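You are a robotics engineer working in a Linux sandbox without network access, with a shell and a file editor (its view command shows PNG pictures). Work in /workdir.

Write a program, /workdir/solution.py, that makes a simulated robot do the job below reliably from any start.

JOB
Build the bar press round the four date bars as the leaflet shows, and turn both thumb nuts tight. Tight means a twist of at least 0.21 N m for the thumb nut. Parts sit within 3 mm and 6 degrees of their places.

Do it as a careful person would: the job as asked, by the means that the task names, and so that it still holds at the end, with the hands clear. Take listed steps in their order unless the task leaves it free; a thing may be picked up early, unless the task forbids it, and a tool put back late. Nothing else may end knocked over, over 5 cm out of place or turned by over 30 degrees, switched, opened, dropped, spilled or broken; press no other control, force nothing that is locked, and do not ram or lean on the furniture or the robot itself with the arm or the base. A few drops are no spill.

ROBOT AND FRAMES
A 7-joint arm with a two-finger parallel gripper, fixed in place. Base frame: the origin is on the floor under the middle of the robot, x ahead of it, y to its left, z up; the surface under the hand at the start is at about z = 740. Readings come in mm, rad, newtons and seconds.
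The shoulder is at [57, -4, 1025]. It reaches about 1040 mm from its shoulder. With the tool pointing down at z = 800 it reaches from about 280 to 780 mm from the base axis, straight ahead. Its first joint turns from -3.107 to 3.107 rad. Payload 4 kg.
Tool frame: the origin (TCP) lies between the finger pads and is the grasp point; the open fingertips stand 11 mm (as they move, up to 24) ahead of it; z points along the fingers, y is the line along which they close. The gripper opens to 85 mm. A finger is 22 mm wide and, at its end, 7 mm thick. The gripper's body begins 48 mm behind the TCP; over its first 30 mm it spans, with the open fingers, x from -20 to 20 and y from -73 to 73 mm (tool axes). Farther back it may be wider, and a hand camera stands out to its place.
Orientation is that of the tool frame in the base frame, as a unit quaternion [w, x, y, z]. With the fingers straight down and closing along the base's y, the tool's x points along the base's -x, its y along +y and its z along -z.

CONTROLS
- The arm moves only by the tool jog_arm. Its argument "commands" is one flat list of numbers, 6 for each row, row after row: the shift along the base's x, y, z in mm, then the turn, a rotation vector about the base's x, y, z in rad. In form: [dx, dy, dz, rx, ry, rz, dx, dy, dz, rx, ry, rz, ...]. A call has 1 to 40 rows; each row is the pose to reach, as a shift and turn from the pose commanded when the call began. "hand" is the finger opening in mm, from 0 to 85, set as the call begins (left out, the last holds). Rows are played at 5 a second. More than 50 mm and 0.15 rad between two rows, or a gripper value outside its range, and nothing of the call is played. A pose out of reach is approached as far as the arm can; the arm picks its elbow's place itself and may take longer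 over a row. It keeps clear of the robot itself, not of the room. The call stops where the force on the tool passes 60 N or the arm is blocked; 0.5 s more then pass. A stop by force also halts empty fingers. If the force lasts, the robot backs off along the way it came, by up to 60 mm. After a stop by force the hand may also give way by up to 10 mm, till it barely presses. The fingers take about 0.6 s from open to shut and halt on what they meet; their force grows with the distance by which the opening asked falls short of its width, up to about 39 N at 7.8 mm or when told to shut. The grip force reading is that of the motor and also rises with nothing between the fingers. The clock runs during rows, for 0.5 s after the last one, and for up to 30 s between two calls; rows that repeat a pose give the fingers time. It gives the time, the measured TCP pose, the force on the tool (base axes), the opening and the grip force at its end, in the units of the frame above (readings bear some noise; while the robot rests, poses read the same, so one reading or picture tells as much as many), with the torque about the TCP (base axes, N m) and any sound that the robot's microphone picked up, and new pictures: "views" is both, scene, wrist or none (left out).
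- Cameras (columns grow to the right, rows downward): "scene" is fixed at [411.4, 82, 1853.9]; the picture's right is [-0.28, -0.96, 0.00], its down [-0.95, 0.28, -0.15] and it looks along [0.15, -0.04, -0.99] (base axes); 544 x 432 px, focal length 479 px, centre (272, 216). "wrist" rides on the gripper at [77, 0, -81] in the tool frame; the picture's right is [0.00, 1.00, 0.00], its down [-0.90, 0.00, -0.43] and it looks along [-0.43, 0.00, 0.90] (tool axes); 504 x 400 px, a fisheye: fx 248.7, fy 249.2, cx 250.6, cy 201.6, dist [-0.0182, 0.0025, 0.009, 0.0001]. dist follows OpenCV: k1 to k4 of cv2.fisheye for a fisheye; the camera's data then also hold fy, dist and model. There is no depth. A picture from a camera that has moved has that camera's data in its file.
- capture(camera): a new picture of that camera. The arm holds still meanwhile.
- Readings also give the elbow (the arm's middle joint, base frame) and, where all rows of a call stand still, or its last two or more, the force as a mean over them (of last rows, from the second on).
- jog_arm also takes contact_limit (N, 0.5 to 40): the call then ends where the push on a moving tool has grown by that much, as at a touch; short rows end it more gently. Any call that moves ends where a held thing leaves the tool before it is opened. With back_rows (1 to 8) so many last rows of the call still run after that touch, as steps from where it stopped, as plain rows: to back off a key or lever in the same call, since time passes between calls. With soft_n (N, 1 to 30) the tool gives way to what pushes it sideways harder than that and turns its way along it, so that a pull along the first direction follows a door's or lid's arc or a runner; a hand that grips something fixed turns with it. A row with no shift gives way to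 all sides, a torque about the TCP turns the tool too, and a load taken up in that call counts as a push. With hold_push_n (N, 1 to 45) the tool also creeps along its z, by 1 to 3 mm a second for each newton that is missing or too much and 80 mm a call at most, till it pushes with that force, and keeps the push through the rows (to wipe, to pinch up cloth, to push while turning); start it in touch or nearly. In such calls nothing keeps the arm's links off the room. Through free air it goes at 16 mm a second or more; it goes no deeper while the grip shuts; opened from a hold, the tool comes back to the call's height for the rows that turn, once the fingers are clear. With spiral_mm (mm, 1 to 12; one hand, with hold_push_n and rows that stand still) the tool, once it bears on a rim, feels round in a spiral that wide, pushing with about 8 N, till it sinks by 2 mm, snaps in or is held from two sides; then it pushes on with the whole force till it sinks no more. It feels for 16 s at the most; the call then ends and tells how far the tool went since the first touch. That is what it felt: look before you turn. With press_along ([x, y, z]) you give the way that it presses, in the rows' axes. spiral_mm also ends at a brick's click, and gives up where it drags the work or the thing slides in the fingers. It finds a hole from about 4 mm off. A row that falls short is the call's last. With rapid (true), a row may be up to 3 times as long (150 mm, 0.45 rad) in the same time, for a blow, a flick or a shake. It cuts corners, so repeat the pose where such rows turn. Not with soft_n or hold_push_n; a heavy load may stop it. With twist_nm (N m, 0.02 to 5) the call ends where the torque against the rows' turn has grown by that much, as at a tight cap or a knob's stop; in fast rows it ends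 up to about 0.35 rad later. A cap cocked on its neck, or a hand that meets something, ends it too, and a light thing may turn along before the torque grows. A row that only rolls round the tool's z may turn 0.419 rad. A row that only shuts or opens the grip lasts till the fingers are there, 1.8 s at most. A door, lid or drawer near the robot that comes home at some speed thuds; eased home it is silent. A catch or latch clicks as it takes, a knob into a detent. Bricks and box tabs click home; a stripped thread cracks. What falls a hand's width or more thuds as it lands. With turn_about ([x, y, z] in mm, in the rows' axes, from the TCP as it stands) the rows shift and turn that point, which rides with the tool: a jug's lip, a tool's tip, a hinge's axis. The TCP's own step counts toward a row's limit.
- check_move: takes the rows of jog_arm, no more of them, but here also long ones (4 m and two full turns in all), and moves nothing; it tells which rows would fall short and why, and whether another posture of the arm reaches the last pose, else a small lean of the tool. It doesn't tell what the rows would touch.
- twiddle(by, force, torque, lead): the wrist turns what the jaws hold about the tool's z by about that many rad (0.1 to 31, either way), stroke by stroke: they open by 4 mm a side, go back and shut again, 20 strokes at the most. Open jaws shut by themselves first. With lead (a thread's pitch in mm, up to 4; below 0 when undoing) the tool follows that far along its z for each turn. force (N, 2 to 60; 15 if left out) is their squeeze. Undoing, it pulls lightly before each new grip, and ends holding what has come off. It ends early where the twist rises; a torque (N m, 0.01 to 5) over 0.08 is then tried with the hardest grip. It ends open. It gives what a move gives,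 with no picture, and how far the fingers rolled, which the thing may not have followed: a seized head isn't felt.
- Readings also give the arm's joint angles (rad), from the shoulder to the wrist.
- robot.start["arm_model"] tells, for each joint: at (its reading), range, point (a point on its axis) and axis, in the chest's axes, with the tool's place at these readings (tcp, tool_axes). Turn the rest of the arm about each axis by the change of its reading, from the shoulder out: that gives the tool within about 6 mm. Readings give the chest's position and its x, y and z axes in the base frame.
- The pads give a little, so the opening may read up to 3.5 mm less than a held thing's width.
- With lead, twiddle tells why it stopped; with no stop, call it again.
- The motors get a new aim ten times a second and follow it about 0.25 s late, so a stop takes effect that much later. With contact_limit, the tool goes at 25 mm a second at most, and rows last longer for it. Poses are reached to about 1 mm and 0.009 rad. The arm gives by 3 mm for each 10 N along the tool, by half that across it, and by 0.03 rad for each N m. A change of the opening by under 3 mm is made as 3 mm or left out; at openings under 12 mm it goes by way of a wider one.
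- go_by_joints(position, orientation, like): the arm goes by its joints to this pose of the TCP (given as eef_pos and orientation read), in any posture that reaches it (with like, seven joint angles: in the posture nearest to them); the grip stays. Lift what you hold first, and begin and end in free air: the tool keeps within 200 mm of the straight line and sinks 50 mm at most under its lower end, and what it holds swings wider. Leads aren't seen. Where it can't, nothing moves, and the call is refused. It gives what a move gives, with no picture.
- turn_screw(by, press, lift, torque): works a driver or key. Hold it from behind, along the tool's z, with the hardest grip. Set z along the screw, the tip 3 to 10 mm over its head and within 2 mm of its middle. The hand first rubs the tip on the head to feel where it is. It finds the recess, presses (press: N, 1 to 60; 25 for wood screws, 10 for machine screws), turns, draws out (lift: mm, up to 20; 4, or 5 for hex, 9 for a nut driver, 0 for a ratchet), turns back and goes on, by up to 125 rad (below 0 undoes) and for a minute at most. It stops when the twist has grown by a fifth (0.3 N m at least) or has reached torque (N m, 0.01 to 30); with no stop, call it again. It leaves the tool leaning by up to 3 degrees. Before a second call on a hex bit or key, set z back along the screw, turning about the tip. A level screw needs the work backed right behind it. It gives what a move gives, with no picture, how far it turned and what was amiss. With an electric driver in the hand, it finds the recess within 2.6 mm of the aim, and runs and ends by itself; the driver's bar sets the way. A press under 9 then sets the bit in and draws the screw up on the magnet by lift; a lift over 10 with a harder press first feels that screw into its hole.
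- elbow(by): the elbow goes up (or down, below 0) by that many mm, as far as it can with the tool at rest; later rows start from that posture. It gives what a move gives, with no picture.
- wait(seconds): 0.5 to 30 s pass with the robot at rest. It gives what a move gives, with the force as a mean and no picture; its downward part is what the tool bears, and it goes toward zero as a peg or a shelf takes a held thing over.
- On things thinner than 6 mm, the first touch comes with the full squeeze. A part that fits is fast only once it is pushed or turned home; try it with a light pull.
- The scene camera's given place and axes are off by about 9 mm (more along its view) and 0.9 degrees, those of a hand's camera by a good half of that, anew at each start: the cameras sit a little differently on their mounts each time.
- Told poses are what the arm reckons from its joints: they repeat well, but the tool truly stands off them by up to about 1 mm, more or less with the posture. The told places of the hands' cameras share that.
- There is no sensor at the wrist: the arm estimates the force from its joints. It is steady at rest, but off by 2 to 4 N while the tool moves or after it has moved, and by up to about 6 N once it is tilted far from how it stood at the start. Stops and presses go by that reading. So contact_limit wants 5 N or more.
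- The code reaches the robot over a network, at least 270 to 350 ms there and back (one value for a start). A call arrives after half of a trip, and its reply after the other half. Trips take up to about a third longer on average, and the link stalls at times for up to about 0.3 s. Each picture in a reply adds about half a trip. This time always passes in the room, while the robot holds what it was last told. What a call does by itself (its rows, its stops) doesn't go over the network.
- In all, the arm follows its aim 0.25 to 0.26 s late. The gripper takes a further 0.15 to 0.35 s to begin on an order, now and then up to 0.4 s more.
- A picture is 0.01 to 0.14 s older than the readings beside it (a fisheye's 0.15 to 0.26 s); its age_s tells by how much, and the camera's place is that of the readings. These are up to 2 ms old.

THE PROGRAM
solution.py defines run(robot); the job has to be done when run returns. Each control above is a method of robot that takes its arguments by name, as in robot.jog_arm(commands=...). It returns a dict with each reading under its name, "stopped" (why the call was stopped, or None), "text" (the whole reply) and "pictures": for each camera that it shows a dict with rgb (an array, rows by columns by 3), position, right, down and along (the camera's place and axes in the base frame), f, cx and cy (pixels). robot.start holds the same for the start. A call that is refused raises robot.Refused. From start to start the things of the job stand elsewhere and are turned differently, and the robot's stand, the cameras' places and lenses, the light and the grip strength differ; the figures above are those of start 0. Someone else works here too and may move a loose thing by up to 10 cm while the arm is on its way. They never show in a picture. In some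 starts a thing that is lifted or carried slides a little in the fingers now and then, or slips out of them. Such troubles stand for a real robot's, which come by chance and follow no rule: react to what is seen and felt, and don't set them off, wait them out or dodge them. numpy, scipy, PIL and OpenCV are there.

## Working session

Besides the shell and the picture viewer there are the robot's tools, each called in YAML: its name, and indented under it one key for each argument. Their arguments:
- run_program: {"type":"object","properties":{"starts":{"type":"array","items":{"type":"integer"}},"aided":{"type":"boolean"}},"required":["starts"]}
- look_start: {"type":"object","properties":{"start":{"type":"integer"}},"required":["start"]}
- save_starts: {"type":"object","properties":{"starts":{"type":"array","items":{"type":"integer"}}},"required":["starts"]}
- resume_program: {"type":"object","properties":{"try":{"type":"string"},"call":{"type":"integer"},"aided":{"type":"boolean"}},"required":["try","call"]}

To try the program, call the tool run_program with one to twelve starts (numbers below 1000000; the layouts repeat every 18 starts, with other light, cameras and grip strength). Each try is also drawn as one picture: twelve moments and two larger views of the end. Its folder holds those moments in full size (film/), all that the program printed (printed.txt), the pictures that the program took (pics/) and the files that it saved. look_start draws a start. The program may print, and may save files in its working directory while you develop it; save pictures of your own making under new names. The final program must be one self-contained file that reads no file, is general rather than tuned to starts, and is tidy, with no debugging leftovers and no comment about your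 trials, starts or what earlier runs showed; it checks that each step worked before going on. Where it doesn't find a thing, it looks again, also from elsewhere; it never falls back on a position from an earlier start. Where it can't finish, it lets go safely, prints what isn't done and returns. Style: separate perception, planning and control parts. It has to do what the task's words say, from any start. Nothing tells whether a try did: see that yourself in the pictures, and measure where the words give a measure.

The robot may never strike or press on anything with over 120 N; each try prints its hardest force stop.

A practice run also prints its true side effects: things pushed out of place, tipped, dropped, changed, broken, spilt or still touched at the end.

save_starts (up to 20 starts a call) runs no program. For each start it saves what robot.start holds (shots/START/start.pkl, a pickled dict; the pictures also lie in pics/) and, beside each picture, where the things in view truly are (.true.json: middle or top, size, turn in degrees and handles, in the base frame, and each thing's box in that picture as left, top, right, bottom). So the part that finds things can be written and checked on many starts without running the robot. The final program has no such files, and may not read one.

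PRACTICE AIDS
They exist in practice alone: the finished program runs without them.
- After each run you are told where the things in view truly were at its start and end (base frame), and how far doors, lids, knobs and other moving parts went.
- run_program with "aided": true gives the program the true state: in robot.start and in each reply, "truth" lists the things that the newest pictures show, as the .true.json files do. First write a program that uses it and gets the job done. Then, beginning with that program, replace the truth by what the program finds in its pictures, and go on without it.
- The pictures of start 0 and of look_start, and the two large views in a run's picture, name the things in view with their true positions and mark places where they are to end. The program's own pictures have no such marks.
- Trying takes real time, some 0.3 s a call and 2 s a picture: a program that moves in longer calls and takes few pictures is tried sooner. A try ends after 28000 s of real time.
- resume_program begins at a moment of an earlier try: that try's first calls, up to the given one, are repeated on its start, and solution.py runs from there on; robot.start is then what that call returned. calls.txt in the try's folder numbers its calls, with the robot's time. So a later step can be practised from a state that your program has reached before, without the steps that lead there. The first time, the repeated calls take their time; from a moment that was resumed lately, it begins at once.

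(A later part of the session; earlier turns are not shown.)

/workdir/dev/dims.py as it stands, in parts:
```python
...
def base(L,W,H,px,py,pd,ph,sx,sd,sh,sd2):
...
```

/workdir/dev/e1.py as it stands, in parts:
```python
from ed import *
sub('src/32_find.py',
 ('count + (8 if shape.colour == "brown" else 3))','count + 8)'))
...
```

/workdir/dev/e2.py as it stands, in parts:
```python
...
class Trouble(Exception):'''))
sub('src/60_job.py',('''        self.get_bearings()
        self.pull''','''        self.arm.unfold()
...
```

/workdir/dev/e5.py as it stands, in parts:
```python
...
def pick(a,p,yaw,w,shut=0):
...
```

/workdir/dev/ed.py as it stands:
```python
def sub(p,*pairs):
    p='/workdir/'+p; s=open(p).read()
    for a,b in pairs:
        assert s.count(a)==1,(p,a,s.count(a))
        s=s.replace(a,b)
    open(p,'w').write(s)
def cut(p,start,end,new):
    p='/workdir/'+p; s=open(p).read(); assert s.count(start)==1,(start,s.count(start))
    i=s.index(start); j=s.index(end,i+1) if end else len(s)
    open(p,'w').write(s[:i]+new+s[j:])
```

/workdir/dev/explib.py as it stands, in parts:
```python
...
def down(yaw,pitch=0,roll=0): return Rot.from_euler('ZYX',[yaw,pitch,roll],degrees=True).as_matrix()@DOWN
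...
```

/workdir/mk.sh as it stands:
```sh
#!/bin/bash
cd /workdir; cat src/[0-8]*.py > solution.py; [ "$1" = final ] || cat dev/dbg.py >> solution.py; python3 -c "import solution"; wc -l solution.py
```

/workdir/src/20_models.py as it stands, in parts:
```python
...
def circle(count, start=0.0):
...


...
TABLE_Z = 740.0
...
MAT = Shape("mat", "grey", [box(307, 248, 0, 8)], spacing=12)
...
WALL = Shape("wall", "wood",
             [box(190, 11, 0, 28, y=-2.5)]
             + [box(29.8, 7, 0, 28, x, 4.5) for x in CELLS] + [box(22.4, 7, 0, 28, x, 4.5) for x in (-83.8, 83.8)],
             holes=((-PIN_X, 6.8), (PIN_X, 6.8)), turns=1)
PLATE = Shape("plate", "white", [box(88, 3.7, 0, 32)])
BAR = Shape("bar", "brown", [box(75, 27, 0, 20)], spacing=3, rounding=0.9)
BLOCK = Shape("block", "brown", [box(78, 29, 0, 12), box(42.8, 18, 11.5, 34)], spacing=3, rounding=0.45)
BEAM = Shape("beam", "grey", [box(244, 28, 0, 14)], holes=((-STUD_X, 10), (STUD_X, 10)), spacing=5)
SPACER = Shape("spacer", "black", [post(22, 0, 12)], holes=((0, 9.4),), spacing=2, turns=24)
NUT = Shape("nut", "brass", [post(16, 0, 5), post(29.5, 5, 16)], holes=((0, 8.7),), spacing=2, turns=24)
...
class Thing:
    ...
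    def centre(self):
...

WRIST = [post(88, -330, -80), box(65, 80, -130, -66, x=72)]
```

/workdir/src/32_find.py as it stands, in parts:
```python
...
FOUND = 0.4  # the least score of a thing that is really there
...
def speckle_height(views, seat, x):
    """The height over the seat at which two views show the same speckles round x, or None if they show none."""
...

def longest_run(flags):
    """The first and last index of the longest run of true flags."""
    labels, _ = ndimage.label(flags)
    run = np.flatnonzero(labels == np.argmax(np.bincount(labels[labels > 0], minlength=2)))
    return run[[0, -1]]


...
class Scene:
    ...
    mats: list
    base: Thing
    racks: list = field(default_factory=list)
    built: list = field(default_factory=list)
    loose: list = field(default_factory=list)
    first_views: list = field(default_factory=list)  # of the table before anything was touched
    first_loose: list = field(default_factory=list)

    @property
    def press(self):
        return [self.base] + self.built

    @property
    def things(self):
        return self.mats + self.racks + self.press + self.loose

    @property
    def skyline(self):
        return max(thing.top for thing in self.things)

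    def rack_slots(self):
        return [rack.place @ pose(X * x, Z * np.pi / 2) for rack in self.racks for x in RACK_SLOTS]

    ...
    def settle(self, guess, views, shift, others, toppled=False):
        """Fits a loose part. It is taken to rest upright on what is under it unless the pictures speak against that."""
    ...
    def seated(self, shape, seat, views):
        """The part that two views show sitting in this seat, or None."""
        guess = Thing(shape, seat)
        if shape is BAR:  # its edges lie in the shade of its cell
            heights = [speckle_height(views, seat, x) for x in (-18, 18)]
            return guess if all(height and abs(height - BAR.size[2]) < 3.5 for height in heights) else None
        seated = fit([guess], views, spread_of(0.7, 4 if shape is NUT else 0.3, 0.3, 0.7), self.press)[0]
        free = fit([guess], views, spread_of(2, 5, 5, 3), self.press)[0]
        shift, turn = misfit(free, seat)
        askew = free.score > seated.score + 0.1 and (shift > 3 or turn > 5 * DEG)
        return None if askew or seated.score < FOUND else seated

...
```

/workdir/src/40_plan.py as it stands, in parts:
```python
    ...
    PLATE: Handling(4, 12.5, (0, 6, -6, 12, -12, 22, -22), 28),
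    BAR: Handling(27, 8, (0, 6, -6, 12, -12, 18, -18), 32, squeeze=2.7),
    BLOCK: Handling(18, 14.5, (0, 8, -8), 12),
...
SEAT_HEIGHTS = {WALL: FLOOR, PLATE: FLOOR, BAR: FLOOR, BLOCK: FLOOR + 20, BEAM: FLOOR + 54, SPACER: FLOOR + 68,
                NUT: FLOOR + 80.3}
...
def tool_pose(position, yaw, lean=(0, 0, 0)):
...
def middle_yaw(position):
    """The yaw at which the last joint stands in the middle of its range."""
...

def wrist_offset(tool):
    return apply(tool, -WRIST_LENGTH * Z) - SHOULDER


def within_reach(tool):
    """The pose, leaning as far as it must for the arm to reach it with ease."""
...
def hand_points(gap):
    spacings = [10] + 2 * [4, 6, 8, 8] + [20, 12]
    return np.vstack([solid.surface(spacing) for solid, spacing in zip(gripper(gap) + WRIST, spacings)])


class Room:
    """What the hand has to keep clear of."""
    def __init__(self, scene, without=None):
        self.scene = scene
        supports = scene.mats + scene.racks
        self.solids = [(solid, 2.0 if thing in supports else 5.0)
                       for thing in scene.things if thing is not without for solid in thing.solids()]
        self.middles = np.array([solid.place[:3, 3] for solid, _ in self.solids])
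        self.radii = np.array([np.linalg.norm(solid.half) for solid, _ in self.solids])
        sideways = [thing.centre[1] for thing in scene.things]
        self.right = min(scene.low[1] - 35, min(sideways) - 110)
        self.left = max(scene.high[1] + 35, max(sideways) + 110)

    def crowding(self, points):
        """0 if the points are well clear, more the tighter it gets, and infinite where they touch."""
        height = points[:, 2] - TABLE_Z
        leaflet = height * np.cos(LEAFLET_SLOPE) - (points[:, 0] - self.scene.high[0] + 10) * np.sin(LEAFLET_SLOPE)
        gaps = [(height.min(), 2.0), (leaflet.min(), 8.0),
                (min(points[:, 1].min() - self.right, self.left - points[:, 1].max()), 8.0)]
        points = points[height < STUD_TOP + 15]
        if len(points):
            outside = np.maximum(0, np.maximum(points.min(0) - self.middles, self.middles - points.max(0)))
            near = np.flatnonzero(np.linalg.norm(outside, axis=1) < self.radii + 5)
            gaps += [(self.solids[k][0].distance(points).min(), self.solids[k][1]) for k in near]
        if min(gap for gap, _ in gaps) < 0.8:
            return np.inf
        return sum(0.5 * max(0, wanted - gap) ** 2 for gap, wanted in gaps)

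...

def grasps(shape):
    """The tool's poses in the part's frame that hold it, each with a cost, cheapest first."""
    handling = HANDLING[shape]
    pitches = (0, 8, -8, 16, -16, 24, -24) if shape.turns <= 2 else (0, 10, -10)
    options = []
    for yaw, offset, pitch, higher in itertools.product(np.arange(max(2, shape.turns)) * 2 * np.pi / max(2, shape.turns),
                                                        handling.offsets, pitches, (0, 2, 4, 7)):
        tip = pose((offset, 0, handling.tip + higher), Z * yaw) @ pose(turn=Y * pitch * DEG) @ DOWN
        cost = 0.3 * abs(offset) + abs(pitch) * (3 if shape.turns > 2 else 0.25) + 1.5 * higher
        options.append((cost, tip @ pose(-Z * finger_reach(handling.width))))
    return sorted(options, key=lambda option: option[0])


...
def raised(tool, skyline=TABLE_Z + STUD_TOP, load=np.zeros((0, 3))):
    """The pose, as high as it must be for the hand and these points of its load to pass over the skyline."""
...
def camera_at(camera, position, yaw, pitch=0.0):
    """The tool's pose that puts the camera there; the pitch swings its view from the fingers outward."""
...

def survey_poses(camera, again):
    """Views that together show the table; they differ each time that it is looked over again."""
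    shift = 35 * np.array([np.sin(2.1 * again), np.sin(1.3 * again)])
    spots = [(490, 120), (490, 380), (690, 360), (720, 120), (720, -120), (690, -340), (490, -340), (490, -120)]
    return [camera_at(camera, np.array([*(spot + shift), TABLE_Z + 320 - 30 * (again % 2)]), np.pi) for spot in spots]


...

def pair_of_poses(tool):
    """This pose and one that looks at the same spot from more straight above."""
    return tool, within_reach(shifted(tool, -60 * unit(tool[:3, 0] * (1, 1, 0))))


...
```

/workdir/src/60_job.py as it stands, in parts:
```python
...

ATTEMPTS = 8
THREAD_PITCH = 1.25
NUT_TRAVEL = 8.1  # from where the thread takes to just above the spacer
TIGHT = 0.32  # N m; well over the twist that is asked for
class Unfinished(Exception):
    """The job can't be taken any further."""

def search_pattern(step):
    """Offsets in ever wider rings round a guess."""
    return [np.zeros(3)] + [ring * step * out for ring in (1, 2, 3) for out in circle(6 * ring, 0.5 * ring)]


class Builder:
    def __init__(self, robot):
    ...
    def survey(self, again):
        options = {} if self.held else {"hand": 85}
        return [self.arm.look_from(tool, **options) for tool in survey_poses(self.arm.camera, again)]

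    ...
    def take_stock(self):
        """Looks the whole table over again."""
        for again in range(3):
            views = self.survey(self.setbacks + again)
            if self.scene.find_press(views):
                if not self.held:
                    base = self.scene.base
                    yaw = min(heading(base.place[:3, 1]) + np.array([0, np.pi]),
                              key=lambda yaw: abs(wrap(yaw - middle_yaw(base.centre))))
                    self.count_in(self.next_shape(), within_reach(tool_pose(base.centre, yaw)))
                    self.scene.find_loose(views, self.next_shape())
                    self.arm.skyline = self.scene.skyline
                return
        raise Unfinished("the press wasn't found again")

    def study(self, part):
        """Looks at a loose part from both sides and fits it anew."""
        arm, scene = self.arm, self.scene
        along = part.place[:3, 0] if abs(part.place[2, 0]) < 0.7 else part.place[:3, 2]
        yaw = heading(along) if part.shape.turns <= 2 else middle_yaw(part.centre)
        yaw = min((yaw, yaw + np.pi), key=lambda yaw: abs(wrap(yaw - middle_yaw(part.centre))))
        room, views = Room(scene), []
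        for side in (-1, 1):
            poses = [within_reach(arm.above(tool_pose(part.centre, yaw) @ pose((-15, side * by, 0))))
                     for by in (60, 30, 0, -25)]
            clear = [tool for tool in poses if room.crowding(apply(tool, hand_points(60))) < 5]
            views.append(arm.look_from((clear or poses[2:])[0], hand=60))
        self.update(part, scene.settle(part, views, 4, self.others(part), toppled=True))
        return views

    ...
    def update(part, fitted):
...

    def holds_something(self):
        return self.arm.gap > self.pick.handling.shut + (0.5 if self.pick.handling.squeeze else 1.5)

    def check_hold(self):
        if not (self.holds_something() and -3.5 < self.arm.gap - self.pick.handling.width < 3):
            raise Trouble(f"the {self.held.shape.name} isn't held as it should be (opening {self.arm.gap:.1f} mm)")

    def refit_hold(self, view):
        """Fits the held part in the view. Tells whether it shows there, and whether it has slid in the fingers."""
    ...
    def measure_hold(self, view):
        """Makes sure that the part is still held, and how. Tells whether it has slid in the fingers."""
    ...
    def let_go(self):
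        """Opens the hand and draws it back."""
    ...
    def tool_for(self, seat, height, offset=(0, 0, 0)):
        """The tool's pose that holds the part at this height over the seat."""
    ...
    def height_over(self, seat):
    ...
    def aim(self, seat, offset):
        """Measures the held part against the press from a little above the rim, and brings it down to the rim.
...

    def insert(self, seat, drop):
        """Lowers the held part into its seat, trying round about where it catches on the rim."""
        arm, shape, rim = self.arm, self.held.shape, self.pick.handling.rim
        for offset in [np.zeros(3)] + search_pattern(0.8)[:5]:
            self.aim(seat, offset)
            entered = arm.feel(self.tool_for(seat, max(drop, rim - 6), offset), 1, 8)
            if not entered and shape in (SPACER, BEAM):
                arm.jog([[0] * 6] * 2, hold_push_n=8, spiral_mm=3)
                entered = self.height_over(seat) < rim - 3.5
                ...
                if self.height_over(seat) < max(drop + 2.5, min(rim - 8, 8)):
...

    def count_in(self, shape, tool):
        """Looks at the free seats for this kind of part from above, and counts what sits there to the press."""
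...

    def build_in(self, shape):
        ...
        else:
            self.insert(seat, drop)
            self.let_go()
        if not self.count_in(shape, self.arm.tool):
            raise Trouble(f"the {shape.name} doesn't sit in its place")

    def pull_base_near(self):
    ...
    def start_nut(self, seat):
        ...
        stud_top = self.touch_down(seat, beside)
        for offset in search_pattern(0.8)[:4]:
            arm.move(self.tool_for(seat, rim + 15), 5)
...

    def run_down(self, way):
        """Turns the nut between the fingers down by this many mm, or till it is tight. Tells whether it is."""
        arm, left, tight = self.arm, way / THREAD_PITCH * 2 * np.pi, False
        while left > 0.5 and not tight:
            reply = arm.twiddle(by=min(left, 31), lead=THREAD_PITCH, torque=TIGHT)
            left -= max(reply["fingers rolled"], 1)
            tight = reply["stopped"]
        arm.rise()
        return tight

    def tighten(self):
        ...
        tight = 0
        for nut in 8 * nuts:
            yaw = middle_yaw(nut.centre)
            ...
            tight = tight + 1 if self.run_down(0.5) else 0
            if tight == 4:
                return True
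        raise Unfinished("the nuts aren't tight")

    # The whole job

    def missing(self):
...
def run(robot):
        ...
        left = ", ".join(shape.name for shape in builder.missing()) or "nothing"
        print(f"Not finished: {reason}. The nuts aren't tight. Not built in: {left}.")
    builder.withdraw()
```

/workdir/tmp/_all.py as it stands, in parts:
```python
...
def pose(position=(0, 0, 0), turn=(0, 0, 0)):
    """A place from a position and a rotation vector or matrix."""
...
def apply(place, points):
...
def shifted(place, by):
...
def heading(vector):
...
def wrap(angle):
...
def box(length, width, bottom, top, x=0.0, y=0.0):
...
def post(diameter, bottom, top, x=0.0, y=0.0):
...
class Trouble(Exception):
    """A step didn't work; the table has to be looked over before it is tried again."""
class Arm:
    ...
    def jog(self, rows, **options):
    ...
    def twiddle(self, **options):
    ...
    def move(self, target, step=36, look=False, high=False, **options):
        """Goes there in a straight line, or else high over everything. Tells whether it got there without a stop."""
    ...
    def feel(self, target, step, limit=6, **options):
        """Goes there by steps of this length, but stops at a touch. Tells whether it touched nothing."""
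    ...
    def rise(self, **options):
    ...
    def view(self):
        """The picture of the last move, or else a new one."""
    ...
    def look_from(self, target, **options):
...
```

```bash
cd /workdir/dev; cat > e7.py <<'E'
from ed import *
sub('src/20_models.py',("WRIST = [post(88, -330, -80), box(65, 80, -130, -66, x=72)]","WRIST = [post(88, -245, -80), post(136, -378, -245), box(65, 80, -130, -66, x=72)]"))
sub('src/40_plan.py',
("32, squeeze=2.7)","32, squeeze=1.1)"),
("+ [20, 12]","+ [20, 30, 12]"),
('''        sideways = [thing.centre[1] for thing in scene.things]
        self.right = min(scene.low[1] - 35, min(sideways) - 110)
        self.left = max(scene.high[1] + 35, max(sideways) + 110)
''',''),
('''        gaps = [(height.min(), 2.0), (leaflet.min(), 8.0),
                (min(points[:, 1].min() - self.right, self.left - points[:, 1].max()), 8.0)]
''','''        gaps = [(height.min(), 2.0), (leaflet.min(), 8.0), (points[:, 1].min() - self.scene.right_limit, 8.0)]
'''),
('''def survey_poses(camera, again):
    """Views that together show the table; they differ each time that it is looked over again."""
    shift = 35 * np.array([np.sin(2.1 * again), np.sin(1.3 * again)])
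    spots = [(490, 120), (490, 380), (690, 360), (720, 120), (720, -120), (690, -340), (490, -340), (490, -120)]
    return [camera_at(camera, np.array([*(spot + shift), TABLE_Z + 320 - 30 * (again % 2)]), np.pi) for spot in spots]
''','''def left_of(limit, tool):
    """The pose, shifted as far as it must be for the hand and the wrist to stay to the left of this y."""
    return shifted(tool, Y * max(0, limit + 20 - apply(tool, hand_points(85))[:, 1].min()))


def survey_poses(camera, again, limit):
    """Views that together show the table; they differ each time that it is looked over again."""
    shift = np.array([35 * np.sin(2.1 * again), 35 * np.sin(1.3 * again), TABLE_Z + 320 - 30 * (again % 2)])
    spots = [(490, 120), (490, 380), (690, 360), (720, 120), (720, -120), (690, -340), (490, -340), (490, -120)]
    return [left_of(limit, camera_at(camera, (x, y, 0) + shift, np.pi)) for x, y in spots]
'''),
('''def pair_of_poses(tool):''','''def study_poses(scene, part):
    """Two views of a loose part, one from either side."""
    along = part.place[:3, 0] if abs(part.place[2, 0]) < 0.7 else part.place[:3, 2]
    yaw = heading(along) if part.shape.turns <= 2 else middle_yaw(part.centre)
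    over = raised(tool_pose(part.centre, handier_yaw(part.centre, yaw)), scene.skyline)
    room, chosen = Room(scene), []
    for side in (-1, 1):
        poses = [left_of(scene.right_limit, raised(within_reach(over @ pose((-15, side * by, 0))), scene.skyline))
                 for by in (60, 30, 0, -25)]
        clear = [tool for tool in poses if room.crowding(apply(tool, hand_points(60))) < 5]
        chosen.append((clear or poses[2:])[0])
    return chosen


def pair_of_poses(tool):'''),
('''def wrist_offset(tool):''','''def handier_yaw(position, yaw):
    """This yaw or its opposite, whichever leaves the last joint more room."""
    return min((yaw, yaw + np.pi), key=lambda yaw: abs(wrap(yaw - middle_yaw(position))))


def wrist_offset(tool):'''),
('''def grasps(shape):''','''def retry_offsets(shape, seat):
    """Offsets from the seat to try in turn, first along the line on which this kind of part has the least play."""
    axes = (Y, X) if shape is PLATE else (X, Y)
    step = 1.2 if shape.colour == "brown" else 0.8
    return [np.zeros(3)] + [seat[:3, :3] @ (side * step * axis) for axis in axes for side in (1, -1)]


def grasps(shape):'''))
sub('src/32_find.py',
('''    def rack_slots(self):''','''    @property
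    def right_limit(self):
        """The y of the room's wall, which runs along the table's right edge."""
        return min(self.low[1] - 8, min(mat.centre[1] for mat in self.mats) - MAT.size[0] / 2 - 100)

    def rack_slots(self):'''),
('''def longest_run(flags):''','''def bar_shows(views, seat):
    """Whether a date bar lies uncovered in this seat. Its edges are of no use, as they lie in the cell's shade."""
    heights = [speckle_height(views, seat, x) for x in (-18, 18)]
    return all(height and abs(height - BAR.size[2]) < 3.5 for height in heights)


def longest_run(flags):'''),
('''        if shape is BAR:  # its edges lie in the shade of its cell
            heights = [speckle_height(views, seat, x) for x in (-18, 18)]
            return guess if all(height and abs(height - BAR.size[2]) < 3.5 for height in heights) else None
''','''        if shape is BAR:
            return guess if bar_shows(views, seat) else None
        if shape is BLOCK and bar_shows(views, shifted(seat, -Z * BAR.size[2])):
            return None
'''),
("return None if askew or seated.score < FOUND else seated","return None if askew or seated.score < FOUND + 0.04 * (shape is BLOCK) else seated"))
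sub('src/60_job.py',
("NUT_TRAVEL = 8.1  # from where the thread takes to just above the spacer","NUT_TRAVEL = 6.3  # from where the thread takes to safely above the spacer"),
('''def search_pattern(step):
    """Offsets in ever wider rings round a guess."""
    return [np.zeros(3)] + [ring * step * out for ring in (1, 2, 3) for out in circle(6 * ring, 0.5 * ring)]


''',''),
('''        return [self.arm.look_from(tool, **options) for tool in survey_poses(self.arm.camera, again)]''',
'''        limit = self.scene.right_limit if self.scene else SAFE_RIGHT_LIMIT
        return [self.arm.look_from(tool, **options) for tool in survey_poses(self.arm.camera, again, limit)]'''),
("ATTEMPTS = 8\n","ATTEMPTS = 8\nSAFE_RIGHT_LIMIT = -430.0  # as far as the arm goes to the right before it has seen the table\n"),
('''                    yaw = min(heading(base.place[:3, 1]) + np.array([0, np.pi]),
                              key=lambda yaw: abs(wrap(yaw - middle_yaw(base.centre))))
''','''                    yaw = handier_yaw(base.centre, heading(base.place[:3, 1]))
'''),
("for offset in search_pattern(0.8)[:4]:","for offset in retry_offsets(NUT, seat):"),
('''            self.insert(seat, drop)
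            self.let_go()
''','''            self.insert(seat, drop)
            if shape is WALL:  # its pins leave it some play, which the cells can do with
                self.arm.move(shifted(self.arm.tool, -1.8 * (self.scene.base.place @ seat)[:3, 1]), 1)
            self.let_go()
'''))
cut('src/60_job.py','''        arm, scene = self.arm, self.scene
        along = part.place''','''        self.update(part, scene.settle(part, views, 4''','''        views = [self.arm.look_from(tool, hand=60) for tool in study_poses(self.scene, part)]
''')
sub('src/60_job.py',("self.update(part, scene.settle(part, views, 4","self.update(part, self.scene.settle(part, views, 4"))
cut('src/60_job.py','    def holds_something(self):','    def check_hold','''    def holds_something(self):
        """Whether the fingers are held apart. Soft food hardly does that, so in doubt it is looked for."""
        handling = self.pick.handling
        if handling.squeeze:
            return self.arm.gap > handling.shut + 0.3 or self.refit_hold(self.arm.view())[0]
        return self.arm.gap > 1.5

''')
cut('src/60_job.py','    def insert(self, seat, drop):','    def count_in','''    def lower(self, seat, drop, offset):
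        """Lowers the held part from the rim to this height over its seat. Tells whether it got there."""
        arm, shape, rim = self.arm, self.held.shape, self.pick.handling.rim
        if not arm.feel(self.tool_for(seat, max(drop, rim - 6), offset), 1, 8):
            if shape in (SPACER, BEAM):
                arm.jog([[0] * 6] * 2, hold_push_n=8, spiral_mm=3)
            if self.height_over(seat) > rim - 3.5:
                return False
        if shape in (WALL, PLATE, BEAM) and self.measure_hold(arm.view()):
            return False  # one end has caught and turned it in the fingers
        arm.feel(shifted(arm.tool, -Z * (self.height_over(seat) - (drop or -4))), 1.5, 8)
        return self.height_over(seat) < max(drop + 2.5, min(rim - 9.5, 8))

    def insert(self, seat, drop):
        """Puts the held part into its seat, trying round about where it catches on the rim."""
        arm, shape = self.arm, self.held.shape
        for offset in [np.zeros(3)] + retry_offsets(shape, self.scene.base.place @ seat):
            self.aim(seat, offset)
            if self.lower(seat, drop, offset):
                return
            arm.move(shifted(arm.tool, Z * (self.pick.handling.rim + 20 - self.height_over(seat))), 5)
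        raise Trouble(f"the {shape.name} doesn't go in")

''')
sub('src/60_job.py',
('''        arm, left, tight = self.arm, way / THREAD_PITCH * 2 * np.pi, False
        while left > 0.5 and not tight:
            reply = arm.twiddle(by=min(left, 31), lead=THREAD_PITCH, torque=TIGHT)
            left -= max(reply["fingers rolled"], 1)
            tight = reply["stopped"]
        arm.rise()
        return tight
''','''        arm, left, stop = self.arm, way / THREAD_PITCH * 2 * np.pi, ""
        while left > 0.5 and not stop:
            reply = arm.twiddle(by=min(left, 31), lead=THREAD_PITCH, torque=TIGHT)
            left -= max(reply["fingers rolled"], 1)
            stop = reply["stopped"] or ""
        arm.rise()
        return "rose to the torque" in stop
'''),
("for nut in 8 * nuts:","for nut in 14 * nuts:"),
('''            if tight == 4:
                return True
        raise Unfinished("the nuts aren't tight")
''','''            if tight == 4:
                if any(nut.place[2, 3] > TABLE_Z + SEAT_HEIGHTS[NUT] + 3.5 for nut in nuts):
                    raise Unfinished("a nut is tight before it is home")
                return True
        raise Unfinished("the nuts don't get tight")
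'''),
('''        print(f"Not finished: {reason}. The nuts aren't tight. Not built in: {left}.")''','''        print(f"Not finished: {reason}. The press isn't screwed down. Not built in: {left}.")'''))
E
python3 e7.py; cd ..; ./mk.sh; grep -n "survey_poses\|search_pattern" dev/*.py src/*.py | head
```

```text
1982 solution.py
dev/e1.py:57:        views = [self.arm.look_from(tool, **options) for tool in survey_poses(self.arm.camera, again)]
dev/e1.py:60:        return [self.arm.look_from(tool, **options) for tool in survey_poses(self.arm.camera, again)]
dev/e7.py:14:('''def survey_poses(camera, again):
dev/e7.py:24:def survey_poses(camera, again, limit):
dev/e7.py:84:('''def search_pattern(step):
dev/e7.py:90:('''        return [self.arm.look_from(tool, **options) for tool in survey_poses(self.arm.camera, again)]''',
dev/e7.py:92:        return [self.arm.look_from(tool, **options) for tool in survey_poses(self.arm.camera, again, limit)]'''),
dev/e7.py:98:("for offset in search_pattern(0.8)[:4]:","for offset in retry_offsets(NUT, seat):"),
src/40_plan.py:374:def survey_poses(camera, again, limit):
src/60_job.py:30:        return [self.arm.look_from(tool, **options) for tool in survey_poses(self.arm.camera, again, limit)]
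```

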